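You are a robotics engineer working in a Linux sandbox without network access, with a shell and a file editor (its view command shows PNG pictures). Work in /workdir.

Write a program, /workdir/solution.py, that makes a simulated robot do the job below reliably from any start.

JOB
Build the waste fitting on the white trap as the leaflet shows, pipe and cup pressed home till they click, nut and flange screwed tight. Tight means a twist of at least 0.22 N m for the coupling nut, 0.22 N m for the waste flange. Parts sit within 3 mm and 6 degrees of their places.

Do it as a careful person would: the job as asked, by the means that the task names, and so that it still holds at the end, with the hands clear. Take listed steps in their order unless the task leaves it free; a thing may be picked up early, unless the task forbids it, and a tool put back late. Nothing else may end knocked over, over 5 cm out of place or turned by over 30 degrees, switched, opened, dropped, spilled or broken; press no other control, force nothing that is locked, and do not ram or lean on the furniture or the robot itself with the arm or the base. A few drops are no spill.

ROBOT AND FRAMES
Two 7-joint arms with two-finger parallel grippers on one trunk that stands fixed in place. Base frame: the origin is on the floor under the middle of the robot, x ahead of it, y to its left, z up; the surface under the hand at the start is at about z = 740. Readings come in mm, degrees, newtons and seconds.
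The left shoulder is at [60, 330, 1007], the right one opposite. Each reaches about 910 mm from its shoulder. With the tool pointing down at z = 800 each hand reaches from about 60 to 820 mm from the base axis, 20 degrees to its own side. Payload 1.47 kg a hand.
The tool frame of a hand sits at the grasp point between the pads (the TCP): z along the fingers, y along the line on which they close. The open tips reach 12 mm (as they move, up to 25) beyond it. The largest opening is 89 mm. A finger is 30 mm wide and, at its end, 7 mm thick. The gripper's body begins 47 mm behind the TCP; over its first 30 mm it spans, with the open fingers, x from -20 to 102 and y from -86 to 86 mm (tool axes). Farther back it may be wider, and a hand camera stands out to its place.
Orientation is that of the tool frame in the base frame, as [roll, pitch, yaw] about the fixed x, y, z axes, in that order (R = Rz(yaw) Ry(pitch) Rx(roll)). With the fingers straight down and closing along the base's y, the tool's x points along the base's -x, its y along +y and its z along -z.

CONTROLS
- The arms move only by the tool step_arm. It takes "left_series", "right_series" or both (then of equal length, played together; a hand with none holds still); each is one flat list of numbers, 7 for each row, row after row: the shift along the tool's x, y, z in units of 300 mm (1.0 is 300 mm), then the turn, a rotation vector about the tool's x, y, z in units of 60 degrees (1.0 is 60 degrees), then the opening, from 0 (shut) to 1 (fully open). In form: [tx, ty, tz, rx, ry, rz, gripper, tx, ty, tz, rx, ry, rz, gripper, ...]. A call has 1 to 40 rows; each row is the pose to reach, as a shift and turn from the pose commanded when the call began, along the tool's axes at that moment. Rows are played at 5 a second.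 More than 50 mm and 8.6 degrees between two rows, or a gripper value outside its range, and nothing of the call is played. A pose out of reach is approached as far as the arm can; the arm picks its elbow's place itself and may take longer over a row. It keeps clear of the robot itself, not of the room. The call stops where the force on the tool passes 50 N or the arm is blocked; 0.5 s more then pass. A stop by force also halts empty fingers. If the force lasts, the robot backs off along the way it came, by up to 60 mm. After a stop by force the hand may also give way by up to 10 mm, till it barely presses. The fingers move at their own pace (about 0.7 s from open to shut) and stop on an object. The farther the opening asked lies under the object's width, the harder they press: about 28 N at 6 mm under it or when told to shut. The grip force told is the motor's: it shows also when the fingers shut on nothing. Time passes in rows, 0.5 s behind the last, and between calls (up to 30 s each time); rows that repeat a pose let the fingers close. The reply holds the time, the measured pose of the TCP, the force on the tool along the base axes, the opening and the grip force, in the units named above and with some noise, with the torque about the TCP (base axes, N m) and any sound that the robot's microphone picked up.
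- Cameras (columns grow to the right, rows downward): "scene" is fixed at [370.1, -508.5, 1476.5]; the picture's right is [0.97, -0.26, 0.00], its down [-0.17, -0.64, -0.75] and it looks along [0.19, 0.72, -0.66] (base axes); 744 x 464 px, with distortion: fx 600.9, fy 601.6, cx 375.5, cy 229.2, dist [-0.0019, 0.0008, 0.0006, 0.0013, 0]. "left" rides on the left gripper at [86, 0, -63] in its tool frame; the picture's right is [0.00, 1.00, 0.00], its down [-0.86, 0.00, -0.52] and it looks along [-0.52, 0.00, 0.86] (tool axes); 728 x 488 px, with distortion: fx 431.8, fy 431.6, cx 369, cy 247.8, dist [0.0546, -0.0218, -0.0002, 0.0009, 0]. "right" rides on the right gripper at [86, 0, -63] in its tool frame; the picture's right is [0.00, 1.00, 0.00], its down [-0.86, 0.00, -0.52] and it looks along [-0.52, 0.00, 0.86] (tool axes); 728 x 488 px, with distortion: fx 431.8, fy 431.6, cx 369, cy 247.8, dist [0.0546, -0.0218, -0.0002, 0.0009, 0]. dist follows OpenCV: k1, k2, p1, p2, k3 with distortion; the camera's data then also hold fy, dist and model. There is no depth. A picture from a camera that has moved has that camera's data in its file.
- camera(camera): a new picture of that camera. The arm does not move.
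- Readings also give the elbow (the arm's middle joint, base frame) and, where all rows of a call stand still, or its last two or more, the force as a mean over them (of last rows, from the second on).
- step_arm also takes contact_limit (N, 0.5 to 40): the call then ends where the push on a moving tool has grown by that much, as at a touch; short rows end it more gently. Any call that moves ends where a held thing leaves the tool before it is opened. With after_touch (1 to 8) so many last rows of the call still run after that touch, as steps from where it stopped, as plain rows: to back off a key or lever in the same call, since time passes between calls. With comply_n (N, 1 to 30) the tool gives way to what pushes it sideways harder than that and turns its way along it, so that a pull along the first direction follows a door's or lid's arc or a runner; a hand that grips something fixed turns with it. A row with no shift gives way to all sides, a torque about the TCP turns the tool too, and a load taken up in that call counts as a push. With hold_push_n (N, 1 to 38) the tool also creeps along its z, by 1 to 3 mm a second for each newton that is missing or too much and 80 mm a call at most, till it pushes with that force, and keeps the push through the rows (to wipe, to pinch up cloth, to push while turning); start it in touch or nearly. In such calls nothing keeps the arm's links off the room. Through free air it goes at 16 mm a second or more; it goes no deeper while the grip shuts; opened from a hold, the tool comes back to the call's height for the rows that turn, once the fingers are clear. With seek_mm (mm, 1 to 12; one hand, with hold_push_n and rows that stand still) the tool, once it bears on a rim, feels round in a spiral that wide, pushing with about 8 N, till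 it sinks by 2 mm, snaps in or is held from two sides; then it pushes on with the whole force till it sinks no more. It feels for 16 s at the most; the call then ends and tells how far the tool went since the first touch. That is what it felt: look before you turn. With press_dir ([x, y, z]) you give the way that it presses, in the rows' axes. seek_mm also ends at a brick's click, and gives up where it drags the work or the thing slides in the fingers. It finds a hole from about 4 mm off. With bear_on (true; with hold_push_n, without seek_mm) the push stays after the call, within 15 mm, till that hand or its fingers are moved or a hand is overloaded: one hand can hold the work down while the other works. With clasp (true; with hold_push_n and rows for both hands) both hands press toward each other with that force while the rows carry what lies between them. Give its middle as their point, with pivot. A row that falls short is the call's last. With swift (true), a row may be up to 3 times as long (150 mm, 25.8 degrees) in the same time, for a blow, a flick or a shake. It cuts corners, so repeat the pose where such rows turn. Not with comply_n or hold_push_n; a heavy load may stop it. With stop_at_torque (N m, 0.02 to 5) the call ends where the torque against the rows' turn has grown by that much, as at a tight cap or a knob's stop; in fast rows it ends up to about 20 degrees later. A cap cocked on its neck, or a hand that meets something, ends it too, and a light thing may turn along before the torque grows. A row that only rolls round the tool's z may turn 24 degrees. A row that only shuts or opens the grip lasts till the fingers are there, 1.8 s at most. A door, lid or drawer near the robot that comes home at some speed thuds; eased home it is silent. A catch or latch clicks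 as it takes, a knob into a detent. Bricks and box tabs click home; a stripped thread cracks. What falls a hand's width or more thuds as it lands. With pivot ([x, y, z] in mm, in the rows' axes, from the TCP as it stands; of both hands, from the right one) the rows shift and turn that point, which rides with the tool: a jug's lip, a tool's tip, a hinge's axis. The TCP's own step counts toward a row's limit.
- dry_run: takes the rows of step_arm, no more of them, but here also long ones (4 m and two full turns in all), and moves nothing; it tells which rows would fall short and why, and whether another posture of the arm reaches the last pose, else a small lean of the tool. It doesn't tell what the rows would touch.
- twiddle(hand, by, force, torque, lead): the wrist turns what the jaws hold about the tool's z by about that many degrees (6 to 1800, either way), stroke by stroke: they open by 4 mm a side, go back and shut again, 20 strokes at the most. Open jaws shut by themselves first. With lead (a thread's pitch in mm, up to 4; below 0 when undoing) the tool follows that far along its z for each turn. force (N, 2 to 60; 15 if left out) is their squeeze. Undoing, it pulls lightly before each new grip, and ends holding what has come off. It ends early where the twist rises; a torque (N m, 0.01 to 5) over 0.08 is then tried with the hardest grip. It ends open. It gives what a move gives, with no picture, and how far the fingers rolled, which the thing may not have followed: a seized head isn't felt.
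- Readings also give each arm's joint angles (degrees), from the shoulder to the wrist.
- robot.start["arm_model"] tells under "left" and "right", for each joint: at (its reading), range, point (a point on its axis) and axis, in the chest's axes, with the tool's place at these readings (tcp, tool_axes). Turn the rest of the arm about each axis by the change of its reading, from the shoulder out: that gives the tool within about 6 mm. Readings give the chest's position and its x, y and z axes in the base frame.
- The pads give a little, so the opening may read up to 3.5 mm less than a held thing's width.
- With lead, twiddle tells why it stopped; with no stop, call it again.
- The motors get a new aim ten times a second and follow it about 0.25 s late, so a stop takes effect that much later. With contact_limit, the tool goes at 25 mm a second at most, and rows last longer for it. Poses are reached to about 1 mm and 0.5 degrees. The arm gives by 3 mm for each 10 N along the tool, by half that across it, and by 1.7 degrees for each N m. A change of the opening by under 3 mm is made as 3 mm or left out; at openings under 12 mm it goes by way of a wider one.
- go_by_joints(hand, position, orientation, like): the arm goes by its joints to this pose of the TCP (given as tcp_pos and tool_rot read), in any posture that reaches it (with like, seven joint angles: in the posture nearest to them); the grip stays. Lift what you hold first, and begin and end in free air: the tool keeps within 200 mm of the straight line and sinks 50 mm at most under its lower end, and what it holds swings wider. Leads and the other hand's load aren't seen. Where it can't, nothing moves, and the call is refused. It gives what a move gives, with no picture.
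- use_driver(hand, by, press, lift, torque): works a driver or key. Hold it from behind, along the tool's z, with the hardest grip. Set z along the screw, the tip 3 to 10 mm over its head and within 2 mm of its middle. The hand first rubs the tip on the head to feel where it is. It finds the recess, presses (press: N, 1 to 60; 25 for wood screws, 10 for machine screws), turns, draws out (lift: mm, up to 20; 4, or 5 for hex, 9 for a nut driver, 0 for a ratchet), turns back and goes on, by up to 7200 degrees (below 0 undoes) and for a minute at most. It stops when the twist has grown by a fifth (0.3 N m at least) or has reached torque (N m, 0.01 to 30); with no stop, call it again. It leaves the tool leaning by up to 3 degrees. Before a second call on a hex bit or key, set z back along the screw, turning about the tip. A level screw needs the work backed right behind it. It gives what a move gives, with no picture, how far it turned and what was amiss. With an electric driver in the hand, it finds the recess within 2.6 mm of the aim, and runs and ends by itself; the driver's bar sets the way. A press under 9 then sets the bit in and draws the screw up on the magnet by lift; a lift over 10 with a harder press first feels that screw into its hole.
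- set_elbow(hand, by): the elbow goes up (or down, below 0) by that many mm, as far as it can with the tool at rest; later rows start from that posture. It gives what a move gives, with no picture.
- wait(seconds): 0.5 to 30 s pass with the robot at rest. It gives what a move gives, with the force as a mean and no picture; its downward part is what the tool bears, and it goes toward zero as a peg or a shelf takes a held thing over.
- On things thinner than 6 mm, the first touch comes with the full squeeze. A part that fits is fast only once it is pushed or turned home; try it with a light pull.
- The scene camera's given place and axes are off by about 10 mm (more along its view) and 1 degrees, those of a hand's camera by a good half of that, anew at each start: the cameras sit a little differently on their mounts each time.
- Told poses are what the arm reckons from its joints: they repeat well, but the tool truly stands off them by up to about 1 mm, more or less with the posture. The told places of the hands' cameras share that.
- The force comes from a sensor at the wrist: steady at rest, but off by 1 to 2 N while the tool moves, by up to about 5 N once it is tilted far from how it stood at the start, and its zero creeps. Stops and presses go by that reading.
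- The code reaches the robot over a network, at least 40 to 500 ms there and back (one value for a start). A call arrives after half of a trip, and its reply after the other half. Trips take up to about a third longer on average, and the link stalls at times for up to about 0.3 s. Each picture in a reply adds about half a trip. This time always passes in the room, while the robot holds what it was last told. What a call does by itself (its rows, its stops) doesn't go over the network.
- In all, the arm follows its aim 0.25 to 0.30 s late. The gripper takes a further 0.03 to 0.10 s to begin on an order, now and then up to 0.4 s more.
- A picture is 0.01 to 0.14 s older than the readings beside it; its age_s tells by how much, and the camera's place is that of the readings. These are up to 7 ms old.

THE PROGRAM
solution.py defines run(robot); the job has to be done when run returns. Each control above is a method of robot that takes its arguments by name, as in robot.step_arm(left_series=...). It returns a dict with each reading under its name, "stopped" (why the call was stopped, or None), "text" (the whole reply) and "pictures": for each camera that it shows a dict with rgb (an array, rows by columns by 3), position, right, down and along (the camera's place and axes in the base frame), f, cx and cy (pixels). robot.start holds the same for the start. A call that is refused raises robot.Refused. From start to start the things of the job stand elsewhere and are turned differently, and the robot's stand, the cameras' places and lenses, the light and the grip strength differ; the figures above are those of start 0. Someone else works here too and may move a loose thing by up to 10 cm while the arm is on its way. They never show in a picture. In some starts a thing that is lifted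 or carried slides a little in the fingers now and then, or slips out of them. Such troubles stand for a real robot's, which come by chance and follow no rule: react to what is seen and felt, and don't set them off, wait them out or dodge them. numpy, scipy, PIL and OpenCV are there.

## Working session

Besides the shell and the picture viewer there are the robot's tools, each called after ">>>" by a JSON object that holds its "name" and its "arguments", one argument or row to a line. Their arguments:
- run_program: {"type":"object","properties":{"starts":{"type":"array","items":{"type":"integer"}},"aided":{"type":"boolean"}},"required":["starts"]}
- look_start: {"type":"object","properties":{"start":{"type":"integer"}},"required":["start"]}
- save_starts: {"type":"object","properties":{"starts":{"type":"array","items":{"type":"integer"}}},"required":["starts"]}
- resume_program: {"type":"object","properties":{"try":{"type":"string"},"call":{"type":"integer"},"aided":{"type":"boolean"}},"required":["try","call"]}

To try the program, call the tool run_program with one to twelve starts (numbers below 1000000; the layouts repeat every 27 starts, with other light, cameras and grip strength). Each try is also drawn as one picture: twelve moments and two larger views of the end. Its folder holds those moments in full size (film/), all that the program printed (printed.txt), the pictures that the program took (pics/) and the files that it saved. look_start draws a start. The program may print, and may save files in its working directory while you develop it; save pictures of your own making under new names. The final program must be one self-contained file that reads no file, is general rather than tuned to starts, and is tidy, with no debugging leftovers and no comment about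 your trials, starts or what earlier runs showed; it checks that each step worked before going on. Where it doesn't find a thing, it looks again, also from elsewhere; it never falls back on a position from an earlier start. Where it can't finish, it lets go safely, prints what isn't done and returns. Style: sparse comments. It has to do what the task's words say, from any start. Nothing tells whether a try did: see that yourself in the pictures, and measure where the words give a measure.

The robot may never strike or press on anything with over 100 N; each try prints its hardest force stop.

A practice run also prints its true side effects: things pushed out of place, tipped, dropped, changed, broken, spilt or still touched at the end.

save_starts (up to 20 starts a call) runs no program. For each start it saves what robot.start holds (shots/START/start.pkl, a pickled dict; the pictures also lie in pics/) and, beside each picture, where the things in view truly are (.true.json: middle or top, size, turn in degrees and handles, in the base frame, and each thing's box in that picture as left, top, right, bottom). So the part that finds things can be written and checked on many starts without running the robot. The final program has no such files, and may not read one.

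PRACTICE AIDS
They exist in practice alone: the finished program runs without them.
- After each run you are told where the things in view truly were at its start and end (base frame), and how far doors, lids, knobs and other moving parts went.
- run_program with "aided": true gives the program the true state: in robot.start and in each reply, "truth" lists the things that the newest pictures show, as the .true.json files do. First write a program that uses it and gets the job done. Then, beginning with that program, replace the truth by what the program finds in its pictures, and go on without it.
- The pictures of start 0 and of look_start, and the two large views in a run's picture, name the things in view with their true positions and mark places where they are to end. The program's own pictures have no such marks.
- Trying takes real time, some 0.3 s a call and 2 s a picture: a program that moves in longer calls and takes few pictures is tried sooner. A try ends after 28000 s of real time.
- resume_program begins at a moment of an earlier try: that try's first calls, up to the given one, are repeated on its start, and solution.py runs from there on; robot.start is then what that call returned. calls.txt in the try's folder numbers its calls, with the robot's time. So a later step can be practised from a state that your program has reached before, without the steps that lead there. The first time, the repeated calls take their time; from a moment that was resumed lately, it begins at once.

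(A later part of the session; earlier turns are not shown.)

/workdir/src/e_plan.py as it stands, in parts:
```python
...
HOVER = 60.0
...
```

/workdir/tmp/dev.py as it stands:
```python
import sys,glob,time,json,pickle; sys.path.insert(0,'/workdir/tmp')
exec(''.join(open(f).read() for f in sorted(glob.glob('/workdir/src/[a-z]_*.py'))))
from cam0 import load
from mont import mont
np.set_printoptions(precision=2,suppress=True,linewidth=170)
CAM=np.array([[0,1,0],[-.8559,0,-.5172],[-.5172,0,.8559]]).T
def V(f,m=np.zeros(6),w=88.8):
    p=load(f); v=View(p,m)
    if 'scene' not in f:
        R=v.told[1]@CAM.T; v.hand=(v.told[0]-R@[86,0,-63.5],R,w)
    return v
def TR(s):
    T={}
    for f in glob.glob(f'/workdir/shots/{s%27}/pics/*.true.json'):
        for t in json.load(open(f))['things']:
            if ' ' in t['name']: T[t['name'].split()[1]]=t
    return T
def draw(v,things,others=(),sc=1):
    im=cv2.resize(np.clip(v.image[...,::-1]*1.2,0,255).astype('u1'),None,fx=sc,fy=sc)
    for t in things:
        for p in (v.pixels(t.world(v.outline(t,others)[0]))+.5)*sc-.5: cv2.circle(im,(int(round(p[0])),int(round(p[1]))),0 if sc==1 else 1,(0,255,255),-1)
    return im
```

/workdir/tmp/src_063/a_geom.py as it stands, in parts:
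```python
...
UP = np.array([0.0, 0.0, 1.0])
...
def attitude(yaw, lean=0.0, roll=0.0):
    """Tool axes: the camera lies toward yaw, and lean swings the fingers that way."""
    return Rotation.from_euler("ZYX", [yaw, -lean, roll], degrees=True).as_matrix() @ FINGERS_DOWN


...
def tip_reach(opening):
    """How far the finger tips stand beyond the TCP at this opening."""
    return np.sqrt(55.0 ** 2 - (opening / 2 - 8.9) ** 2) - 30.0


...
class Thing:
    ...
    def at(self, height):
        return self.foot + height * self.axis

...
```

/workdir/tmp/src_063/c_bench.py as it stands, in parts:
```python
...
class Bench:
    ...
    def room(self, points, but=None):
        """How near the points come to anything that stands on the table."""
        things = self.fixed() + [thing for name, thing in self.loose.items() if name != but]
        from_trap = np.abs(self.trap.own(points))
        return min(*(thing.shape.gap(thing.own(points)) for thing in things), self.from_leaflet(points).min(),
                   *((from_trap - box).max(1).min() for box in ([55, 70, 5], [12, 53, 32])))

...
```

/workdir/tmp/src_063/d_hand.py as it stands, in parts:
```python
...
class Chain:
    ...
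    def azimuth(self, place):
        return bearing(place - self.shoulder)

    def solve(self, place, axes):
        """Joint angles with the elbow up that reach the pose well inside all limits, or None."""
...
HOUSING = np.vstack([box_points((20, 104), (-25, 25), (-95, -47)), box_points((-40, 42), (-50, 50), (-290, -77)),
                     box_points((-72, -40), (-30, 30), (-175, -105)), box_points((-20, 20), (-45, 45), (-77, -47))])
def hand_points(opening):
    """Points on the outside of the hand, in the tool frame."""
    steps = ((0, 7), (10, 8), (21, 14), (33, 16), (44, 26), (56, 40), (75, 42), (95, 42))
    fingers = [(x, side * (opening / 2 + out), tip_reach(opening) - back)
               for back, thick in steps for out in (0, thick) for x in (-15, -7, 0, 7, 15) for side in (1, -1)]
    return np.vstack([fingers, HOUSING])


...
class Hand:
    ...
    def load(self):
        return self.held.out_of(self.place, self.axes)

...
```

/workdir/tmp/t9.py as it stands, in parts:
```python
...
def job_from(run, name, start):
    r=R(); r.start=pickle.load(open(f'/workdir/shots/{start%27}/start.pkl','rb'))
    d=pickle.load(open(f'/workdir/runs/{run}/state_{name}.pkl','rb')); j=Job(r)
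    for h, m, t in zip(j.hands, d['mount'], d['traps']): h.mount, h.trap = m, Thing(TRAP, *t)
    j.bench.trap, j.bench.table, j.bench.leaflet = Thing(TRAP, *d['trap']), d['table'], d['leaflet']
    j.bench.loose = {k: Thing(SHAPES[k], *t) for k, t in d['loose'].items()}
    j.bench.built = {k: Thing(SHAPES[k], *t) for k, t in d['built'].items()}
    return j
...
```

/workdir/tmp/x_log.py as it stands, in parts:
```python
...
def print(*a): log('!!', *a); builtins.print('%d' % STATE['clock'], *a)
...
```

```bash
cd /workdir; cat src/d_hand.py; cat tmp/t9.py; cat tmp/x_log.py; cat tmp/x_resume.py
```

```text
# ---------------------------------------------------------------- arms

class Chain:
    """An arm's kinematics."""

    def __init__(self, start, side):
        model = start["arm_model"][side]
        chest, origin = np.array(start["chest axes"], float).T, np.array(start["chest position"], float)
        self.zero, self.limits = np.array(model["at"], float), np.array(model["range"], float)
        self.points = np.array(model["point"]) @ chest.T + origin
        self.spindles = unit(np.array(model["axis"]) @ chest.T)
        self.crosses = [np.cross(np.eye(3), spindle) for spindle in self.spindles]
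        self.place, self.axes = chest @ model["tcp"] + origin, chest @ np.array(model["tool_axes"]).T
        self.shoulder, self.sense = self.points[0], np.sign(self.spindles[0, 2])

    def forward(self, joints):
        rotation, shift, points, spindles = np.eye(3), np.zeros(3), [], []
        for cross, spindle, point, a in zip(self.crosses, self.spindles, self.points, np.radians(joints - self.zero)):
            points.append(rotation @ point + shift)
            spindles.append(rotation @ spindle)
            step = np.eye(3) + np.sin(a) * cross + (1 - np.cos(a)) * cross @ cross
            rotation, shift = rotation @ step, shift + rotation @ (point - step @ point)
        return rotation @ self.place + shift, rotation @ self.axes, np.array(points), np.array(spindles)

    def azimuth(self, place):
        return bearing(place - self.shoulder)

    def solve(self, place, axes):
        """Joint angles with the elbow up that reach the pose well inside all limits, or None."""
        azimuth = self.azimuth(place - 200 * axes[:, 2])
        twist = wrap(attitude_of(axes)[0] - azimuth)
        joints = np.array([self.sense * azimuth, 25, 0, 95, 0, 60, -self.sense * twist])
        ease = np.array([1, 1, 0.2, 1, 1, 1, 1])
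        low, high = self.limits[:, 0] + [12, 10, 10, 33, 10, 10, 12], self.limits[:, 1] - 12
        for _ in range(30):
            reached, rotation, points, spindles = self.forward(joints)
            error = np.r_[(place - reached) / 300, np.radians(turn_of(axes @ rotation.T))]
            if np.linalg.norm(error) < 2e-3:
                return joints
            rates = np.r_[np.cross(spindles, reached - points).T / 300, spindles.T]
            step = ease * (rates.T @ np.linalg.solve(rates * ease @ rates.T + 1e-3 * np.eye(6), error))
            joints = np.clip(joints + np.degrees(step) * min(1, 0.5 / np.abs(step).max()), low, high)
        return None

    def within_reach(self, place, axes):
        """The pose, drawn in or out from the shoulder as far as it takes to be reached."""
        inward = -heading(self.azimuth(place))
        for pull in sorted(range(-150, 300, 15), key=abs):
            if self.solve(place + pull * inward, axes) is not None:
                return place + pull * inward, axes
        raise Trouble("a pose is out of reach")


def box_points(*spans):
    lines = [np.linspace(low, high, 2 + int((high - low) // 16)) for low, high in spans]
    points = np.array(list(product(*lines)))
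    return points[((points == points.min(0)) | (points == points.max(0))).any(1)]


HOUSING = np.vstack([box_points((20, 104), (-25, 25), (-95, -47)), box_points((-40, 42), (-50, 50), (-290, -77)),
                     box_points((-72, -40), (-30, 30), (-175, -105)), box_points((-20, 20), (-45, 45), (-77, -47))])


def hand_points(opening):
    """Points on the outside of the hand, in the tool frame."""
    steps = ((0, 7), (10, 8), (21, 14), (33, 16), (44, 26), (56, 40), (75, 42), (95, 42))
    fingers = [(x, side * (opening / 2 + out), tip_reach(opening) - back)
               for back, thick in steps for out in (0, thick) for x in (-15, -7, 0, 7, 15) for side in (1, -1)]
    return np.vstack([fingers, HOUSING])


def lowest_tip(axes, opening=20.0):
    """The height of the lowest finger corner, reckoned from the TCP."""
    return (hand_points(opening)[:20] @ axes[2]).min()


class Hand:
    """One arm with its gripper and camera."""

    def __init__(self, robot, side):
        self.robot, self.side = robot, side
        self.chain = Chain(robot.start, side)
        self.home = np.array([400.0, 420.0 * np.sign(self.chain.shoulder[1]), 1020.0]), attitude(0)
        self.mount = np.zeros(6)
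        self.trap = None
        self.asked = FULL_OPENING
        self.held = self.last_held = self.taken = None
        self.sounds = ""
        self.note(robot.start)

    def note(self, reply):
        self.place = np.array(reply[self.side + "_tcp_pos"], float)
        self.axes = Rotation.from_euler("xyz", reply[self.side + "_tool_rot"], degrees=True).as_matrix()
        self.opening = float(reply[self.side + "_grip_width"])
        self.force = np.array(reply[self.side + "_contact_force"], float)
        self.joints = np.array(reply[self.side + "_joint angles"], float)
        self.sounds += str(reply.get("heard") or "")
        self.stopped = reply.get("stopped") or ""
        if self.held is not None and self.opening < 4:
            self.held = None
            raise Trouble("it slipped out of the fingers")
        return reply

    @property
    def load(self):
        return self.held.out_of(self.place, self.axes)

    @property
    def tips(self):
        return self.place + tip_reach(self.opening) * self.axes[:, 2]

    def level(self, point):
        """The point's height over the table."""
        return point[2] - self.trap.foot[2]

    def near(self, place, axes):
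        return np.linalg.norm(self.place - place) < 3 and np.linalg.norm(turn_of(axes @ self.axes.T)) < 2

    def look(self):
        picture = self.robot.camera(camera=self.side)["pictures"][self.side]
        return View(picture, self.mount, (self.place, self.axes, self.opening))

    def play(self, poses, openings=None, **options):
        """Plays poses (place, axes) as the rows of one call."""
        openings, series = openings or [self.asked] * len(poses), []
        for (place, axes), self.asked in zip(poses, openings):
            series += [*((place - self.place) @ self.axes / 300), *(turn_of(self.axes.T @ axes) / 60),
                       np.clip(self.asked / FULL_OPENING, 0, 1)]
        self.note(self.robot.step_arm(**{self.side + "_series": list(map(float, series))}, **options))

    def path(self, start, waypoints, step=35.0):
        """Poses along straight lines; the tool turns the way that the wrist's range allows."""
        def state(place, axes):
            angles, azimuth = attitude_of(axes), self.chain.azimuth(place - 200 * axes[:, 2])
            return np.r_[place, azimuth + wrap(angles[0] - azimuth), angles[1:]]

        poses, last = [], state(*start)
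        for waypoint in waypoints:
            goal = state(*waypoint)
            change = goal - last
            count = int(max(1, np.ceil(np.linalg.norm(change[:3]) / step), np.ceil(np.abs(change[3:]).sum() / 8)))
            between = (last + change * k / count for k in range(1, count + 1))
            poses += [(s[:3], attitude(*s[3:])) for s in between]
            last = goal
        return poses

    def glide(self, *waypoints, step=35.0, **options):
        """Moves through the waypoints; tells whether a touch ended the move."""
        poses = self.path((self.place, self.axes), waypoints, step)
        while poses:
            count = 40
            while count > 20 and max(np.linalg.norm(turn_of(self.axes.T @ a)) for _, a in poses[:count]) > 160:
                count -= 5
            self.play(poses[:count], **options)
            if "left the tool" in self.stopped:
                return self.glide(*waypoints, step=step, **options)
            if self.stopped and "contact_limit" not in options:
                raise Trouble("the hand met something on its way")
            if self.stopped or np.linalg.norm(self.place - poses[:count][-1][0]) > 12:
                return bool(self.stopped)
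            poses = poses[count:]
        return False

    def shift(self, by, step=35.0, **options):
        return self.glide((self.place + by, self.axes), step=step, **options)

    def settle(self, place, axes, point=np.zeros(3), tolerance=0.45, height_tolerance=0.9):
        """Corrects till the point (tool frame) stands where it would in that pose."""
        for _ in range(6):
            error = self.place + self.axes @ point - place - axes @ point
            askew = np.linalg.norm(turn_of(axes @ self.axes.T)) > 0.8
            if np.hypot(*error[:2]) < tolerance and abs(error[2]) < height_tolerance and not askew:
                return
            self.glide((place, axes) if askew else (self.place - 0.8 * error, self.axes))

    def jaws(self, opening):
        self.asked = opening
        self.play([(self.place, self.axes)] * 3)

    def gauge(self, opening):
        """Sets the jaws closely; they stop most exactly after a short way."""
        self.jaws(opening + 5)
        self.jaws(opening)
        for _ in range(3):
            if abs(self.opening - opening) > 0.45:
                corrected = self.asked + 0.7 * (opening - self.opening)
                self.jaws(opening + 5)
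                self.jaws(corrected)

    def push(self, force, rows=8, **options):
        """Pushes straight down with that force, and gives way sideways unless it seeks."""
        self.play([(self.place, self.axes)] * rows, hold_push_n=force, press_dir=(-UP @ self.axes).tolist(),
                  **(options or {"comply_n": 1}))

    def ease_off(self, rise):
        """Takes the push off, and then rises."""
        self.push(1.5, 5)
        self.settle(self.place + rise * UP, self.axes, tolerance=0.8)

    def twisted(self):
        joints = self.chain.solve(self.place, self.axes)
        return joints is None or np.abs(joints - self.joints)[[0, 2]].max() > 28

    def repose(self, place, axes):
        """Goes by the joints into the posture with the elbow up."""
        place, axes = self.chain.within_reach(place, axes)
        angles = Rotation.from_matrix(axes).as_euler("xyz", degrees=True)
        self.note(self.robot.go_by_joints(hand=self.side, position=place.tolist(), orientation=angles.tolist(),
                                          like=self.chain.solve(place, axes).tolist()))
from dev import *
import pickle
class R: pass
def job_from(run, name, start):
    r=R(); r.start=pickle.load(open(f'/workdir/shots/{start%27}/start.pkl','rb'))
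    d=pickle.load(open(f'/workdir/runs/{run}/state_{name}.pkl','rb')); j=Job(r)
    for h, m, t in zip(j.hands, d['mount'], d['traps']): h.mount, h.trap = m, Thing(TRAP, *t)
    j.bench.trap, j.bench.table, j.bench.leaflet = Thing(TRAP, *d['trap']), d['table'], d['leaflet']
    j.bench.loose = {k: Thing(SHAPES[k], *t) for k, t in d['loose'].items()}
    j.bench.built = {k: Thing(SHAPES[k], *t) for k, t in d['built'].items()}
    return j
if __name__=='__main__':
    j=job_from('047_start7','pipe',7); b=j.bench; th=b.loose['pipe']
    print(b.trap.foot, bearing(b.trap.axes[:,0]), th.foot, th.axis)
    for grip in (12,20,28,36,44,52,60):
      for lean in (0,18,30,45):
        for yaw in (bearing(th.axis), bearing(-th.axis)):
            axes=attitude(yaw,lean); place=th.at(grip)+(12-tip_reach(31.4))*axes[:,2]
            pts=hand_points(46.4)@axes.T+place
            rs=[min(t.shape.gap(t.own(pts+r*UP)) for r in (0,30,60)) for t in b.fixed()]
            ft=np.abs(b.trap.own(pts))
            print(grip,lean,round(yaw),np.array(rs),[round((ft-box).max(1).min(),1) for box in ([55,70,5],[12,53,32])], [h.chain.solve(place,axes) is not None for h in j.hands]) if lean in (0,45) else 0


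# ---- dev logging
np.set_printoptions(precision=1, suppress=True, linewidth=200)
STATE = {'name': None, 'truth': {}, 'clock': 0}
import builtins
LOGF = open('log.txt', 'w')
def log(*a): builtins.print('%4d' % STATE['clock'], *a, file=LOGF, flush=True)
def print(*a): log('!!', *a); builtins.print('%d' % STATE['clock'], *a)
_note = Hand.note
def _loud(self, reply):
    STATE['clock'] = reply['clock']
    extra = [l for l in reply['text'].split('\n') if not l.startswith(('left_', 'right_', 'chest', 'clock', 'left joints', 'right joints')) and 'as much as was asked' not in l]
    if extra and reply['clock'] > 0: log('  >>', [e.split('; the commanded')[0][:200] for e in extra])
    return _note(self, reply)
Hand.note = _loud
def _look(self):
    reply = self.robot.camera(camera=self.side)
    STATE['truth'] = {t['name'].split()[-1]: t for t in reply.get('truth') or []}
    return View(reply['pictures'][self.side], self.mount, (self.place, self.axes, self.opening))
Hand.look = _look
def vs_truth(thing):
    t = STATE['truth'].get(STATE['name'])
    return '' if t is None or thing is None else 'err %s tilt %.0f/%s' % (thing.middle - t['centre'], angle_between(thing.axis, UP), t['tilt'])
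def wrapm(cls, fn, before=None, after=None):
    old = getattr(cls, fn)
    def new(self, *a, **k):
        if before: before(self, *a, **k)
        r = old(self, *a, **k)
        if after: after(self, r, *a, **k)
        return r
    setattr(cls, fn, new)
_fit = View.fit
def _fit2(self, *a, **k):
    r = _fit(self, *a, **k); STATE.setdefault('sup', []).append(round(r[1], 2)); return r
View.fit = _fit2
def tell(h): return '%s %s %s w%.1f F%s' % (h.side[0], h.place, attitude_of(h.axes).round(), h.opening, h.force)
wrapm(Job, 'fit', lambda j, n: (STATE.update(name=n), log('==', n)))
wrapm(Job, 'calibrate', after=lambda j, r, h: log('calib', h.side, h.mount, h.trap.foot))
wrapm(Bench, 'update', after=lambda b, r, *a: log('loose', ' '.join('%s(%d,%d%s)' % (n, *t.middle[:2], '' if t.axis[2] > .8 else ',t%.0f b%.0f' % (angle_between(t.axis, UP), bearing(t.axis))) for n, t in b.loose.items())))
wrapm(Job, 'take', lambda j, n, g: log('take', g.hand.side, g.place, attitude_of(g.axes).round(), 'effort %.0f' % g.effort))
wrapm(Job, 'check_load', lambda j, h: STATE.update(was=h.held), lambda j, r, h: log('  load', h.held.middle - STATE['was'].middle, 'turn %.1f' % angle_between(h.held.axis, STATE['was'].axis), STATE['sup'][-2:], 'w', h.opening, vs_truth(h.load)))
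wrapm(Job, 'on_stack', after=lambda j, r, h, n: log('  stack', r and r.foot - h.trap.foot, STATE['sup'][-1], vs_truth(r)))
wrapm(Job, 'let_go', lambda j, h, n: log('  let go', tell(h), h.held and h.load.foot - h.trap.foot))
wrapm(Job, 'lay_down', lambda j, h, n, *a, **k: log('lay down'))
wrapm(Hand, 'push', after=lambda h, r, f, *a, **k: f > 2 and log('  push', f, k or '', 'tips', h.tips - h.trap.foot, 'w', h.opening, h.force))
wrapm(Hand, 'repose', lambda h, *a: STATE['clock'] > 10 and log('  repose', h.joints.round()))

import pickle
def _dump(j, n):
    T = lambda t: t and (t.foot, t.axes)
    pickle.dump(dict(mount=[h.mount for h in j.hands], traps=[T(h.trap) for h in j.hands], trap=T(j.bench.trap), table=j.bench.table, leaflet=j.bench.leaflet,
                     loose={k: T(t) for k, t in j.bench.loose.items()}, built={k: T(t) for k, t in j.bench.built.items()}, active=j.hands.index(j.active)), open('state_%s.pkl' % n, 'wb'))
    log('state', n, 'after call', STATE['calls'])
wrapm(Job, 'complete', _dump)
def restore(robot, path):
    d = pickle.load(open(path, 'rb')); j = Job(robot)
    for h, m, t in zip(j.hands, d['mount'], d['traps']): h.mount, h.trap = m, Thing(TRAP, *t)
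    j.bench.trap, j.bench.table, j.bench.leaflet = Thing(TRAP, *d['trap']), d['table'], d['leaflet']
    j.bench.loose = {k: Thing(SHAPES[k], *t) for k, t in d['loose'].items()}
    j.bench.built = {k: Thing(SHAPES[k], *t) for k, t in d['built'].items()}
    j.active = j.hands[d['active']]
    return j
STATE['calls'] = 0
def _count(*a, **k): STATE['calls'] += 1
wrapm(Hand, 'look', _count)
wrapm(Hand, 'note', lambda h, r: r is not h.robot.start and _count())
wrapm(Hand, 'gauge', after=lambda h, r, w: log('  gauge', w, '->', h.opening, 'asked %.1f' % h.asked))
def _jaws_after(h, r, w):
    if w == 0 and h.level(h.tips) < 70: log('  shut w', h.opening, 'low corner %.1f' % h.level(h.place + lowest_tip(h.axes, h.opening) * UP), h.force)
wrapm(Hand, 'jaws', after=_jaws_after)
def _shift_after(h, r, by, *a, **k):
    if k.get('contact_limit') == 2: log('  touch', r, 'low corner %.1f' % h.level(h.place + lowest_tip(h.axes, h.opening) * UP), h.force)
wrapm(Hand, 'shift', after=_shift_after)
wrapm(Bench, 'perched', after=lambda b, r, *a: r[1] > 0.35 and log('  perched %.2f' % r[1], r[0].middle - b.trap.foot, vs_truth(r[0])))
wrapm(Bench, 'sight', after=lambda b, r, *a: STATE.update(sc=STATE.get('sc', [])[-3:] + [round(float(r[1]), 2)]))
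wrapm(Job, 'confirm', lambda j, n: STATE.update(was=j.bench.loose[n]), lambda j, r, n: log('  confirm', r, 'turned %.0f' % angle_between(STATE['was'].axis, j.bench.loose[n].axis), STATE['sc'][-2:], vs_truth(j.bench.loose[n])))
wrapm(Job, 'hand_over', lambda j, h, n: log('hand over'))
wrapm(Job, 'nudge', lambda j, n: log('nudge'))

def run(robot):
    j = restore(robot, '/workdir/runs/%s/state_%s.pkl' % (RUN, NAMES[0]))
    for name in NAMES:
        if not j.complete(name): break
    builtins.print(list(j.bench.built))
```

```bash
cd /workdir; cat src/a_geom.py; grep -v "stops so far" runs/066_start155/log.txt | tail -60
```

```text
"""Builds the waste fitting on the trap: pipe, seal, nut, cup, gasket, flange, plug."""
from collections import namedtuple
from itertools import product

import cv2
import numpy as np
from scipy.optimize import linear_sum_assignment
from scipy.spatial.transform import Rotation

UP = np.array([0.0, 0.0, 1.0])
FINGERS_DOWN = np.diag([1.0, -1.0, -1.0])
FULL_OPENING = 88.8


class Trouble(Exception):
    """A step did not work."""


class Lost(Trouble):
    """A part is nowhere to be seen."""


# ---------------------------------------------------------------- geometry

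def unit(v):
    return v / (np.linalg.norm(v, axis=-1, keepdims=True) + 1e-12)


def turn(vector):
    return Rotation.from_rotvec(vector, degrees=True).as_matrix()


def turn_of(matrix):
    return Rotation.from_matrix(matrix).as_rotvec(degrees=True)


def angle_between(a, b):
    return float(np.degrees(np.arccos(np.clip(a @ b, -1, 1))))


def swing(a, b):
    """The shortest rotation that takes direction a to direction b."""
    axis = np.cross(a, b)
    if np.linalg.norm(axis) < 1e-9:
        axis = np.cross(a, [1.0, 0.3, 0.2])
    return turn(unit(axis) * angle_between(a, b))


def wrap(degrees):
    return (degrees + 180.0) % 360.0 - 180.0


def heading(degrees):
    return np.array([np.cos(np.radians(degrees)), np.sin(np.radians(degrees)), 0.0])


def bearing(v):
    return float(np.degrees(np.arctan2(v[1], v[0])))


def attitude(yaw, lean=0.0, roll=0.0):
    """Tool axes: the camera lies toward yaw, and lean swings the fingers that way."""
    return Rotation.from_euler("ZYX", [yaw, -lean, roll], degrees=True).as_matrix() @ FINGERS_DOWN


def attitude_of(axes):
    return Rotation.from_matrix(axes @ FINGERS_DOWN).as_euler("ZYX", degrees=True) * [1, -1, 1]


def tip_reach(opening):
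    """How far the finger tips stand beyond the TCP at this opening."""
    return np.sqrt(55.0 ** 2 - (opening / 2 - 8.9) ** 2) - 30.0


def circle(radius, height, count, centre=(0.0, 0.0)):
    a = np.arange(count) * 2 * np.pi / count
    points = np.c_[centre[0] + radius * np.cos(a), centre[1] + radius * np.sin(a), np.full(count, height)]
    return points, np.c_[-np.sin(a), np.cos(a), np.zeros(count)]


class Shape:
    """A turned part. outline: (radius, height) polygon; rims: (radius, height, +1 if lighter outside
    or -1 if darker, else 0); walls: (radius, from, to) whose sides show as straight edges."""

    def __init__(self, outline, rims, walls=()):
        self.outline = np.array(outline, float)
        self.radius, self.height = self.outline.max(0)
        self.walls = walls
        self.top = circle(self.outline[self.outline[:, 1] > self.height - 1.5, 0].mean(), self.height, 40)[0]
        rings = [circle(r, h, int(2.4 * r)) for r, h, _ in rims]
        self.points = np.vstack([p for p, _ in rings])
        self.tangents = np.vstack([t for _, t in rings])
        self.signs = np.concatenate([np.full(len(p), rim[2]) for (p, _), rim in zip(rings, rims)])
        grid = np.zeros((int(4 * self.height) + 18, int(4 * self.radius) + 10), np.uint8)
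        cv2.fillPoly(grid, [np.round((self.outline + [0, 2]) * 4).astype(np.int32)], 1)
        self.filled = cv2.erode(grid, np.ones((3, 3), np.uint8), borderType=cv2.BORDER_REPLICATE) > 0
        air = np.ones((int(self.height) + 141, int(self.radius) + 71), np.uint8)
        cv2.fillPoly(air, [np.round(self.outline + [0, 70]).astype(np.int32)], 0)
        self.distances = cv2.distanceTransform(air, cv2.DIST_L2, 5)

    def gap(self, points):
        """How near the points (own frame) come to the solid, up to 70 mm."""
        rows = np.clip(points[:, 2] + 70.5, 0, self.distances.shape[0] - 1).astype(int)
        columns = np.minimum(np.hypot(points[:, 0], points[:, 1]) + 0.5, self.distances.shape[1] - 1).astype(int)
        return float(self.distances[rows, columns].min())

    def edges(self, eye):
        points, tangents, signs = [self.points], [self.tangents], [self.signs]
        for radius, low, high in self.walls:
            spread = np.arccos(min(1.0, radius / (np.hypot(eye[0], eye[1]) + 1e-9)))
            heights = np.arange(low + 1.0, high - 0.9, 2.0)
            for a in np.arctan2(eye[1], eye[0]) + np.array([spread, -spread]) if spread > 0.4 else ():
                points.append(np.array([radius * np.cos(a), radius * np.sin(a), 0]) + heights[:, None] * UP)
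                tangents.append(np.tile(UP, (len(heights), 1)))
                signs.append(np.zeros(len(heights)))
        return np.vstack(points), np.vstack(tangents), np.concatenate(signs)

    def hides(self, points, eye):
        """Which of the points (own frame) the solid hides from the eye."""
        rays = unit(eye - points)
        ball = np.hypot(self.radius, self.height / 2)
        nearest = ((UP * self.height / 2 - points) * rays).sum(1)
        steps = np.maximum(nearest - ball, 0.9)[:, None] + np.arange(0, 2 * ball, 0.9)
        x, y, z = (points[:, k, None] + rays[:, k, None] * steps for k in range(3))
        rows = np.clip(4 * z + 8.5, 0, self.filled.shape[0] - 1).astype(int)
        columns = np.minimum(4 * np.sqrt(x * x + y * y) + 0.5, self.filled.shape[1] - 1).astype(int)
        return self.filled[rows, columns].any(1)


class TrapShape(Shape):
    """The trap on its plate; its outlet points along its own x."""
    MOUTH = 92.5

    def __init__(self):
        super().__init__([(0, 5), (36, 5), (36, 54), (31, 54), (30, 65), (19.6, 72), (19.6, self.MOUTH),
                          (17.4, self.MOUTH), (16, 60), (0, 60)], [(17.4, self.MOUTH, 1), (19.6, self.MOUTH, -1)])
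        parts = [(self.points, self.tangents, self.signs)]
        along = np.linspace(-0.92, 0.92, 24)[:, None]
        for a in (1, -1):
            parts.append(([55 * a, 0, 5] + along * [0, 70, 0], np.tile([0, 1, 0], (24, 1)), np.zeros(24)))
            parts.append(([0, 70 * a, 5] + along * [55, 0, 0], np.tile([1, 0, 0], (24, 1)), np.zeros(24)))
            parts += [(*circle(4.9, 7.3, 12, (44 * a, 59 * b)), np.full(12, -1)) for b in (1, -1)]
        self.points, self.tangents, self.signs = (np.concatenate(column) for column in zip(*parts))


def ring(inner, outer, height):
    corners = [(inner, 0), (outer, 0), (outer, height), (inner, height)]
    return Shape(corners, [(r, h, 0) for r, h in corners])


TRAP = TrapShape()
SHAPES = {
    "pipe": Shape([(13.8, 0), (16, 0), (16, 72), (13.8, 72)],
                  [(16, 0, 0), (16, 72, 0), (16.1, 63.1, 0), (16.1, 65.4, 0), (13.8, 0, 0), (13.8, 72, 0)],
                  [(16, 0, 72)]),
    "seal": ring(17.0, 19.8, 8.1),
    "nut": Shape([(20.3, 0), (25, 0), (25, 22.1), (16.6, 22.1), (16.6, 18), (20.3, 18)],
                 [(25, 22.1, 0), (16.6, 22.1, 0), (25, 0, 0), (20.3, 0, 0), (16.6, 18, 0)], [(25, 0, 22)]),
    "cup": Shape([(15.6, 0), (20.4, 0), (20.4, 15.5), (23, 15.5), (23, 36.5), (28, 36.5), (28, 40.1), (23, 40.1),
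                  (23, 45.1), (20.2, 45.1), (20.2, 20), (12, 20), (12, 17), (15.6, 17)],
                 [(20.2, 45.1, 0), (23, 45.1, 0), (28, 40.1, 0), (28, 36.5, 0), (20.4, 0, 0), (15.6, 0, 0)],
                 [(20.4, 0, 15), (23, 16, 36)]),
    "gasket": ring(24.2, 28.0, 9.0),
    "flange": Shape([(16, 0), (19.5, 0), (19.5, 20), (29.6, 20), (29.6, 28.1), (17.4, 28.1), (16, 26)],
                    [(29.6, 28.1, 0), (17.4, 28.1, 0), (29.6, 20, 0), (16, 0, 0), (19.5, 0, 0)], [(19.5, 0, 20)]),
    "plug": Shape([(0, 0), (15, 0), (15, 20), (20, 20), (20, 27.8), (12, 30), (0, 31)],
                  [(19.9, 27.8, 0), (20, 20, 0), (15, 0, 0)], [(15, 0, 20)]),
}


class Thing:
    """A shape at a pose: the middle of its foot, and its axes."""

    def __init__(self, shape, foot, axes=np.eye(3)):
        self.shape, self.foot, self.axes = shape, np.array(foot, float), axes

    @property
    def axis(self):
        return self.axes[:, 2]

    @property
    def middle(self):
        return self.at(self.shape.height / 2)

    @property
    def lowest(self):
        return self.foot[2] + (self.shape.outline @ [-np.hypot(*self.axis[:2]), self.axis[2]]).min()

    @property
    def upended(self):
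        return self.axis[2] < -0.8

    @property
    def lying(self):
        return abs(self.axis[2]) <= 0.8

    def at(self, height):
        return self.foot + height * self.axis

    def own(self, points):
        return (points - self.foot) @ self.axes

    def world(self, points):
        return points @ self.axes.T + self.foot

    def moved(self, shift, rotation=np.eye(3)):
        """Turned about its middle and shifted."""
        return Thing(self.shape, self.middle + shift + rotation @ (self.foot - self.middle), rotation @ self.axes)

    def put_on(self, spot):
        """Resting on the spot's level, with its middle over the spot."""
        return self.moved(spot - [*self.middle[:2], self.lowest])

    def into(self, place, axes):
        return Thing(self.shape, (self.foot - place) @ axes, axes.T @ self.axes)

    def out_of(self, place, axes):
        return Thing(self.shape, place + axes @ self.foot, axes @ self.axes)

 466   stack [  0.2   0.4 123.1] 0.85 err [0.4 0.3 0.4] tilt 0/0
 466 state gasket after call 238
 466 == gasket
 466 take right [ 646.4 -166.6  768.9] [15. -0.  0.] effort 12
 473   repose [ 17. -28. -26. 131. -12.  74.  -3.]
 488   touch True low corner 0.1 [-0.6 -0.6  0.6]
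 493   shut w 9.3 low corner 3.0 [-0.7 -0.5  0.4]
 495   load [ 0.4 -0.2  0.3] turn 0.1 [0.81, 0.81] w 9.3 err [ 0.6 -0.1  1.1] tilt 0/0
 498   load [-0.3  0.1 -0.2] turn 0.0 [0.83, 0.83] w 9.3 err [0.1 0.7 0.6] tilt 0/0
 501   load [0.  0.3 0.4] turn 0.0 [0.81, 0.81] w 9.3 err [0.3 0.7 0.2] tilt 0/0
 505   let go r [647.9 -22.7 935.4] [-6. -0.  0.] w9.3 F[-0.3 -0.2  0.9] [  0.2   0.3 166.6]
 507   push 9  tips [ -2.2 -22.7 167.8] w 9.3 [-1.5 -1.5  8.9]
 511   push 2.5  tips [ -2.4 -22.9 167.8] w 12.3 [-0.3 -1.   3.2]
 525   stack [  0.4   0.3 165.8] 0.8 err [-0.2  0.2  0.9] tilt 1/1
 525 !! gasket: the stack is out of reach
 532   stack [  0.4   0.3 165.8] 0.8 err [-0.2  0.2  0.9] tilt 1/1
 532 == gasket
 535   stack [  0.7   0.4 166.2] 0.8 err [0.1 0.3 1.3] tilt 1/1
 535 !! gasket: the stack is out of reach
 541   stack [  0.7   0.6 166.3] 0.79 err [0.  0.5 1.5] tilt 1/1
 541 == gasket
 542   stack [  0.3   0.4 165.9] 0.78 err [-0.3  0.2  1. ] tilt 1/1
 542 !! gasket: the stack is out of reach
 548   stack [  0.6   0.4 166.6] 0.78 err [0.  0.3 1.7] tilt 1/1
 548 == gasket
 550   stack [  0.4   0.4 165.9] 0.79 err [-0.2  0.3  1. ] tilt 1/1
 550 !! gasket: the stack is out of reach
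 556   stack [  0.7   0.3 166.2] 0.81 err [0.1 0.2 1.3] tilt 1/1
 556 == gasket
 558   stack [  0.7   0.3 166.1] 0.8 err [0.1 0.2 1.3] tilt 1/1
 558 !! gasket: the stack is out of reach
 564   stack [  0.3   0.4 165.8] 0.78 err [-0.3  0.3  1. ] tilt 1/1
 564 == gasket
 566   stack [  0.4   0.3 165.9] 0.79 err [-0.2  0.2  1. ] tilt 1/1
 566 !! gasket: the stack is out of reach
 572   stack [  0.6   0.7 166.5] 0.78 err [0.  0.6 1.6] tilt 2/1
 572 == gasket
 574   stack [  0.8   0.7 166.3] 0.8 err [0.2 0.5 1.4] tilt 1/1
 574 !! gasket: the stack is out of reach
 580   stack [  0.7   0.4 166. ] 0.8 err [0.1 0.3 1.2] tilt 1/1
 580 == gasket
 583   stack [  0.4   0.4 165.8] 0.78 err [-0.2  0.3  1. ] tilt 1/1
 583 !! gasket: the stack is out of reach
 589   stack [  0.6   0.3 166.4] 0.79 err [0.  0.1 1.6] tilt 1/1
 589 == gasket
 591   stack [  0.6   0.3 166.4] 0.79 err [-0.   0.2  1.5] tilt 1/1
 591 !! gasket: the stack is out of reach
 597   stack [  0.7   0.7 166.3] 0.8 err [0.1 0.6 1.4] tilt 1/1
 597 == gasket
 599   stack [  0.6   0.4 166.2] 0.81 err [0.  0.2 1.4] tilt 1/1
 599 !! gasket: the stack is out of reach
 605   stack [  0.8   0.6 166.1] 0.8 err [0.2 0.5 1.3] tilt 1/1
 605 == gasket
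 608   stack [  0.4   0.3 165.8] 0.79 err [-0.2  0.2  0.9] tilt 1/1
 608 !! gasket: the stack is out of reach
 614   stack [  0.7   0.4 166.3] 0.78 err [0.1 0.3 1.5] tilt 1/1
 614 == gasket
 616   stack [  0.2   0.5 165.9] 0.77 err [-0.4  0.3  1. ] tilt 1/1
 616 !! gasket: the stack is out of reach
 620 !! not fitted: gasket, flange, plug
```

```bash
cd /workdir/tmp; ./build.sh; cat > t18.py <<'E'
from t9 import *
j=job_from('066_start155','gasket',155)
print(j.bench.trap.foot, j.bench.leaflet, {k:t.foot.round() for k,t in j.bench.loose.items()})
j.bench.loose.pop('gasket')
for hand in j.hands:
    place=hand.trap.at(181.5+tip_reach(45)); axes=attitude(hand.chain.azimuth(hand.trap.foot))
    print(hand.side, place, np.linalg.norm(place - 240 * axes[:, 2] - hand.chain.shoulder))
    pts=hand_points(45)@axes.T+place
    print(' room', j.bench.room(pts+HOVER*UP), (HOUSING @ axes[2]).min() + place[2] - j.bench.table)
    for r in (0,20,40,60,80): print('  ',r,hand.chain.solve(place+r*UP,axes))
    print(hand.chain.limits.T)
E
python3 t18.py; sed -n 1,120p ../src/c_bench.py
```

```text
[650.33  -0.02 740.66] (array([[ 1.  ,  0.07,  0.  ],
       [-0.07,  1.  ,  0.  ],
       [ 0.  ,  0.  ,  1.  ]]), np.float64(840.9523031063193), array([-169.12,  265.79])) {'gasket': array([ 640., -144.,  741.]), 'flange': array([ 698., -243.,  741.]), 'plug': array([509., -12., 741.])}
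left [650.27  -0.02 945.47] 699.3772395581816
 room 70.0 251.81685683656167
   0 [29.21 46.82 -0.   52.15 -0.   81.02 -0.  ]
   20 [29.21 47.52 -0.   47.68 -0.   84.77 -0.  ]
   40 [29.21 49.57 -0.   40.78 -0.   89.63 -0.  ]
   60 None
   80 None
[[-175. -116. -175.   -3. -175.  -95. -175.]
 [ 175.  118.  175.  181.  175.  178.  175.]]
right [650.39  -0.02 945.42] 699.5743786176744
 room 70.0 251.76719449470863
   0 [29.21 46.91 -0.   52.01 -0.   81.07  0.  ]
   20 [29.21 47.62 -0.   47.52 -0.   84.83  0.  ]
   40 [29.22 49.71 -0.   40.55 -0.   89.72 -0.  ]
   60 None
   80 None
[[-175. -116. -175.   -3. -175.  -95. -175.]
 [ 175.  118.  175.  181.  175.  178.  175.]]

# ---------------------------------------------------------------- the bench

OUTLET = Shape([(0, 20), (17, 20), (17, 44), (24, 44), (24, 64), (17, 64), (17, 112), (0, 112)], [(17, 112, 0)])
SIDE_TILT = {"pipe": 90, "seal": 90, "nut": 90, "cup": 78, "gasket": 90, "flange": 63, "plug": 76}
LEAFLET_SLOPE, LEAFLET_WIDTH = 1.55, 410


def resting(name, spot, tilt=0.0, toward=0.0):
    return Thing(SHAPES[name], spot, turn(heading(toward + 90) * tilt)).put_on(spot)


class Palette:
    """Sorts a view's pixels into table, blue plate, red and things."""

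    def __init__(self, view):
        smooth = np.log(cv2.GaussianBlur(view.image, (0, 0), 0.9) + 4)
        tint = smooth[..., [0, 2]] - smooth[..., 1:2]
        green = tint[::4, ::4][tint[::4, ::4].sum(2) < -0.2]
        table = np.median(green, 0) if len(green) > 100 else np.array([-0.22, -0.15])
        away = np.linalg.norm(tint - table, axis=2) / np.linalg.norm(table)
        light = np.exp(smooth[..., 1])
        bare = (away < 0.3).astype(np.float32)
        total, weight = (cv2.blur(layer, (121, 121)) for layer in (bare * light, bare))
        self.light = light / ((total + 1e-3 * np.median(light)) / (weight + 1e-3))
        self.red = tint[..., 0] - table[0] > 0.65
        self.blue = (tint[..., 1] - tint[..., 0]) - (table[1] - table[0]) > 0.11
        self.blue &= tint[..., 1] - table[1] > 0.2
        self.things = ((away > 0.58) | (self.light < 0.42)) & ~self.blue

    @staticmethod
    def read(layer, view, points):
        at = np.clip(view.pixels(points) + 0.5, 0, view.size - 1).astype(int)
        return layer[at[..., 1], at[..., 0]]


def palette(view):
    if view.palette is None:
        view.palette = Palette(view)
    return view.palette


def patches(view, layer, z, others=(), cell=2.5):
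    """The connected patches of a pixel layer, each as its points on the level z, largest first."""
    corners = view.on_level([[0, 0], [view.size[0], 0], [0, view.size[1]], view.size], z)[:, :2]
    low, high = np.maximum(corners.min(0), [285, -750]), np.minimum(corners.max(0), [1000, 750])
    if (high - low).min() < 4 * cell:
        return []
    x, y = np.meshgrid(np.arange(low[0], high[0], cell), np.arange(low[1], high[1], cell))
    points = np.dstack([x, y, np.full_like(x, z)])
    marked = Palette.read(layer, view, points)
    marked[marked] = view.shows(points[marked])
    for other in others:
        behind = np.zeros_like(marked)
        behind[marked] = other.shape.hides(other.own(points[marked]), other.own(view.eye))
        marked &= cv2.dilate(behind.astype(np.uint8), np.ones((5, 5), np.uint8)) == 0
    count, labels = cv2.connectedComponents(cv2.dilate(marked.astype(np.uint8), np.ones((2, 2), np.uint8)))
    sizes = np.bincount(labels[marked], minlength=count) * cell ** 2
    return [points[marked & (labels == k)] for k in np.argsort(-sizes) if k and sizes[k] > 130]


def band_shows(view, pipe):
    """Whether the pipe's black band is at the end where this pose has it."""
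    def shade(height):
        points = circle(16.2, height, 36)[0]
        points = pipe.world(points[(points * unit(pipe.own(view.eye) - points) * [1, 1, 0]).sum(1) > 4])
        points = points[view.shows(points)]
        return np.median(view.colours(view.pixels(points))[:, 1]) if len(points) > 2 else np.nan

    here, there = (min(shade(h + d) for d in (-1, 0, 1)) / shade(beside) for h, beside in ((64.2, 58), (7.8, 14)))
    return here < 0.75 if np.isnan(there) else there > 0.88 if np.isnan(here) else here < there - 0.1


def colour_suits(view, name, thing, points):
    """Whether the picture has this part's colour at the points."""
    colours = palette(view)
    red = Palette.read(colours.red, view, points).mean()
    light = np.percentile(Palette.read(colours.light, view, points), [40, 85])
    if name == "seal":
        return red > 0.35
    if name == "gasket":
        return red < 0.2 and light[0] < 0.62
    if name == "pipe" and not band_shows(view, thing):
        return False
    return red < 0.2 and light[1] > (0.95 if name in ("pipe", "nut") else 0.55)


def likeness(view, name, thing, others=()):
    """How well the colours in and around the thing's silhouette suit this part (0 to 1)."""
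    span = int(np.hypot(thing.shape.radius, thing.shape.height / 2)) + 12
    gaze = unit(thing.middle - view.eye)
    side = 2 * (span // 2) + 1
    points = thing.middle + 45 * gaze + lattice(2, span, span, basis=swing(UP, gaze)) * (
        1 + 45 / np.linalg.norm(thing.middle - view.eye))
    covered = thing.shape.hides(thing.own(points), thing.own(view.eye)).reshape(side, side).astype(np.uint8)
    near, far = (cv2.dilate(covered, np.ones((k, k), np.uint8)).ravel() > 0 for k in (3, 7))
    shown = view.shows(points - 45 * unit(points - view.eye), others)
    inside, around = points[(covered.ravel() > 0) & shown], points[far & ~near & shown]
    least = 0.2 if np.linalg.norm(thing.middle - view.hand[0]) < 110 else 0.45
    if len(inside) < least * covered.sum() or len(around) < 10 or not colour_suits(view, name, thing, inside):
        return 0.0
    filled, spilled = (Palette.read(palette(view).things, view, where).mean() for where in (inside, around))
    mirrors_table = name in ("flange", "plug") and thing.axis[2] < 0.8
    return min(1.0, filled / (0.3 if mirrors_table else 0.7)) * (1 - 0.8 * spilled)


class Bench:
    """What is known of the table, the trap, the leaflet and the parts."""

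    def __init__(self):
        self.table = 740.0
        self.trap = None
        self.leaflet = None
        self.loose = {}
        self.last_seen = {}
        self.built = {}

    def fixed(self):
        outlet = Thing(OUTLET, self.trap.at(45), swing(UP, self.trap.axes[:, 0]))
        return [self.trap, outlet, *self.built.values()]
```

```bash
cd /workdir/tmp; cat > t19.py <<'E'
from t9 import *
import glob, os
seen={}
for p in sorted(glob.glob('/workdir/runs/06[3-6]_start*/state_pipe.pkl')):
    run=p.split('/')[-2]; s=int(run.split('start')[1])
    j=job_from(run,'pipe',s)
    tops=[]
    for h in j.hands:
        axes=attitude(h.chain.azimuth(h.trap.foot))
        top=max([z for z in range(100,400,2) if h.chain.solve(h.trap.at(z),axes) is not None] or [0])
        tops.append(top)
    seen.setdefault(s%27,[]).append((s,j.bench.trap.foot.round(0).tolist(),tops))
for k in sorted(seen): print(k,seen[k])
E
python3 t19.py; python3 - <<'E'
import pickle
for s in (0,5,11,20):
    d=pickle.load(open(f'/workdir/shots/{s}/start.pkl','rb')); print(d['chest position'], d['chest axes'])
E
```

```text
0 [(135, [600.0, 100.0, 740.0], [398, 226])]
1 [(136, [650.0, 50.0, 740.0], [314, 188])]
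2 [(137, [600.0, -51.0, 740.0], [298, 390])]
3 [(138, [600.0, 50.0, 740.0], [388, 300])]
4 [(139, [601.0, -50.0, 740.0], [298, 386])]
5 [(113, [650.0, 50.0, 740.0], [314, 188]), (140, [649.0, 49.0, 739.0], [318, 188])]
6 [(114, [600.0, 50.0, 740.0], [390, 300]), (141, [600.0, 50.0, 739.0], [388, 298])]
7 [(115, [600.0, 100.0, 740.0], [398, 224]), (142, [600.0, 100.0, 740.0], [398, 224])]
8 [(116, [600.0, 50.0, 740.0], [388, 302]), (143, [600.0, 51.0, 740.0], [390, 298])]
9 [(117, [600.0, 150.0, 740.0], [398, 0]), (144, [599.0, 150.0, 740.0], [398, 0])]
10 [(118, [600.0, 100.0, 740.0], [398, 226]), (145, [600.0, 101.0, 740.0], [398, 224])]
11 [(119, [601.0, -49.0, 740.0], [300, 388]), (146, [600.0, -50.0, 740.0], [298, 388])]
12 [(120, [650.0, 100.0, 740.0], [350, 0]), (147, [649.0, 101.0, 740.0], [352, 0])]
13 [(121, [600.0, 100.0, 740.0], [398, 226]), (148, [599.0, 100.0, 739.0], [398, 226])]
14 [(122, [600.0, 150.0, 740.0], [398, 0]), (149, [600.0, 150.0, 740.0], [398, 0])]
15 [(123, [650.0, -0.0, 740.0], [264, 266]), (150, [650.0, 0.0, 739.0], [264, 266])]
16 [(124, [600.0, 49.0, 740.0], [390, 302]), (151, [600.0, 50.0, 740.0], [388, 300])]
17 [(125, [599.0, 51.0, 740.0], [390, 298]), (152, [599.0, 50.0, 739.0], [390, 300])]
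18 [(126, [600.0, -0.0, 739.0], [350, 352]), (153, [600.0, -0.0, 740.0], [350, 352])]
19 [(127, [649.0, -1.0, 739.0], [266, 266]), (154, [650.0, -0.0, 740.0], [264, 264])]
20 [(128, [650.0, 0.0, 740.0], [264, 264]), (155, [650.0, -0.0, 741.0], [262, 262])]
21 [(129, [600.0, 51.0, 740.0], [390, 296]), (156, [600.0, 50.0, 740.0], [388, 300])]
22 [(130, [600.0, 50.0, 740.0], [388, 298]), (157, [600.0, 50.0, 740.0], [388, 300])]
23 [(131, [600.0, 50.0, 740.0], [388, 298]), (158, [600.0, 50.0, 741.0], [386, 298])]
24 [(132, [600.0, 49.0, 740.0], [390, 300]), (159, [600.0, 50.0, 740.0], [388, 298])]
25 [(133, [650.0, 99.0, 740.0], [348, 0]), (160, [651.0, 100.0, 741.0], [348, 0])]
26 [(134, [600.0, 50.0, 740.0], [388, 298])]
[-0.0, -0.0, 1007.1] [[1.0, -0.0002, 0.0], [0.0002, 1.0, 0.0], [0.0, 0.0, 1.0]]
[-0.0, -0.1, 1006.9] [[1.0, -0.0002, 0.0], [0.0002, 1.0, 0.0], [0.0, 0.0, 1.0]]
[-0.0, -0.1, 1007.0] [[1.0, -0.0002, 0.0], [0.0002, 1.0, 0.0], [0.0, 0.0, 1.0]]
[0.0, -0.0, 1006.9] [[1.0, -0.0002, 0.0], [0.0002, 1.0, 0.0], [0.0, 0.0, 1.0]]
```

```bash
cd /workdir; grep -v "stops so far" runs/066_start151/log.txt | sed -n '/state gasket/,/state flange/p' | cut -c1-260
```

```text
 445 state gasket after call 237
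 445 == gasket
 445 take left [436.7 112.8 768.4] [-30.  -0.   0.] effort 8
 462   touch True low corner -0.8 [0.4 0.  0.9]
 469   shut w 9.2 low corner 2.0 [ 0.2 -0.2  0.7]
 470   load [-0.7  0.  -0.8] turn 0.9 [0.69, 0.7] w 9.2 err [ 0.1 -0.   0.6] tilt 1/0
 473   load [  0.3  -0.1 -10.9] turn 0.4 [0.27, 0.68] w 8.8 err [ 0.4  0.  -0.1] tilt 0/1
 477   load [-0.5  0.2 -0.6] turn 0.1 [0.65, 0.65] w 8.8 err [-0.6  0.1  0.8] tilt 0/1
 486   push 6  tips [-11.4 -21.2 167.9] w 8.8 [-0.3  0.7  6.3]
 487   load [-0.2 -0.3 -0. ] turn 0.1 [0.65, 0.65] w 8.8 err [0.1 0.4 1.2] tilt 1/1
 488   load [-0.1  0.2 -0.2] turn 0.1 [0.66, 0.66] w 8.8 err [0.4 0.3 1. ] tilt 1/1
 494   load [-0.2 -0.   0.1] turn 0.2 [0.65, 0.65] w 8.8 err [0.1 0.8 1.4] tilt 0/1
 502   push 6  tips [-11.6 -19.4 167.8] w 8.8 [ 0.4 -1.4  5. ]
 504   load [ 0.1 -0.1 -0.2] turn 0.1 [0.66, 0.66] w 8.8 err [-0.4  0.8  0.9] tilt 0/1
 521   >> ['the left tool went since the first touch: [3.3, 2.8, -1.0]']
 521   push 8 {'seek_mm': 4} tips [ -8.7 -16.5 166.7] w 8.8 [-0.3  3.8  9.2]
 523   load [ 0.1 -0.2 -3.5] turn 0.2 [0.16, 0.66] w 8.8 err [0.2 1.  1.4] tilt 0/1
 529   load [ 0.4 -0.2  0.1] turn 0.0 [0.64, 0.64] w 8.8 err [-0.4  0.8  0.9] tilt 0/1
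 532 !! gasket: the hand met something on its way
 534 == gasket
 534 lay down
 543   let go l [442.   64.4 765.4] [-50.   0.  -0.] w8.8 F[ 0.2 -0.1  0.8] [-140.2   29.9   12.9]
 546   push 9  tips [-158.    14.1   -0.5] w 8.8 [-0.3  0.4  9.5]
 549   push 2.5  tips [-158.4   14.3   -0.4] w 12.4 [0.3 0.1 1. ]
 557   shut w 0.0 low corner 24.0 [0.4 0.  0.6]
 561 loose gasket(459,78) flange(498,-24) plug(645,-276)
 561 take left [447.8  58.4 768.4] [-30.  -0.   0.] effort 8
 573   touch True low corner -0.6 [0.4 0.  0.9]
 576   shut w 9.6 low corner 2.6 [0.4 0.1 0.9]
 577   load [-0.6  0.4 -0.7] turn 0.8 [0.71, 0.71] w 9.6 err [-0.7  0.3  1.1] tilt 1/0
 580   load [ 0.6 -0.4  0. ] turn 0.2 [0.71, 0.71] w 9.6 err [0.5 0.2 1.3] tilt 0/1
 582   load [-0.4  0.2 -0.1] turn 0.0 [0.7, 0.7] w 9.6 err [-0.1  0.2  1. ] tilt 0/1
 586   let go l [588.5  30.2 934.9] [-31.   1.  -0.] w9.6 F[ 0.4 -0.1  0.9] [  0.3  -0.2 166.4]
 588   push 9  tips [-11.1 -20.6 167.6] w 9.6 [-1.   1.1  8.5]
 592   push 2.5  tips [-11.4 -20.6 167.6] w 12.4 [0.4 0.1 2.7]
 602   stack [  0.9  -0.6 165.7] 0.85 err [-0.2  0.5  1.2] tilt 1/1
 607   gauge 45 -> 44.8 asked 45.0
 615   push 13  tips [  0.5  -1.2 172.7] w 45.6 [-2.   1.6 12.7]
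 617   push 13  tips [  0.4  -1.  172. ] w 45.2 [ 0.   0.3 11.9]
 622   stack [  0.8  -0.5 163.7] 0.87 err [-0.3  0.7  1.2] tilt 1/1
 622 state flange after call 366
```

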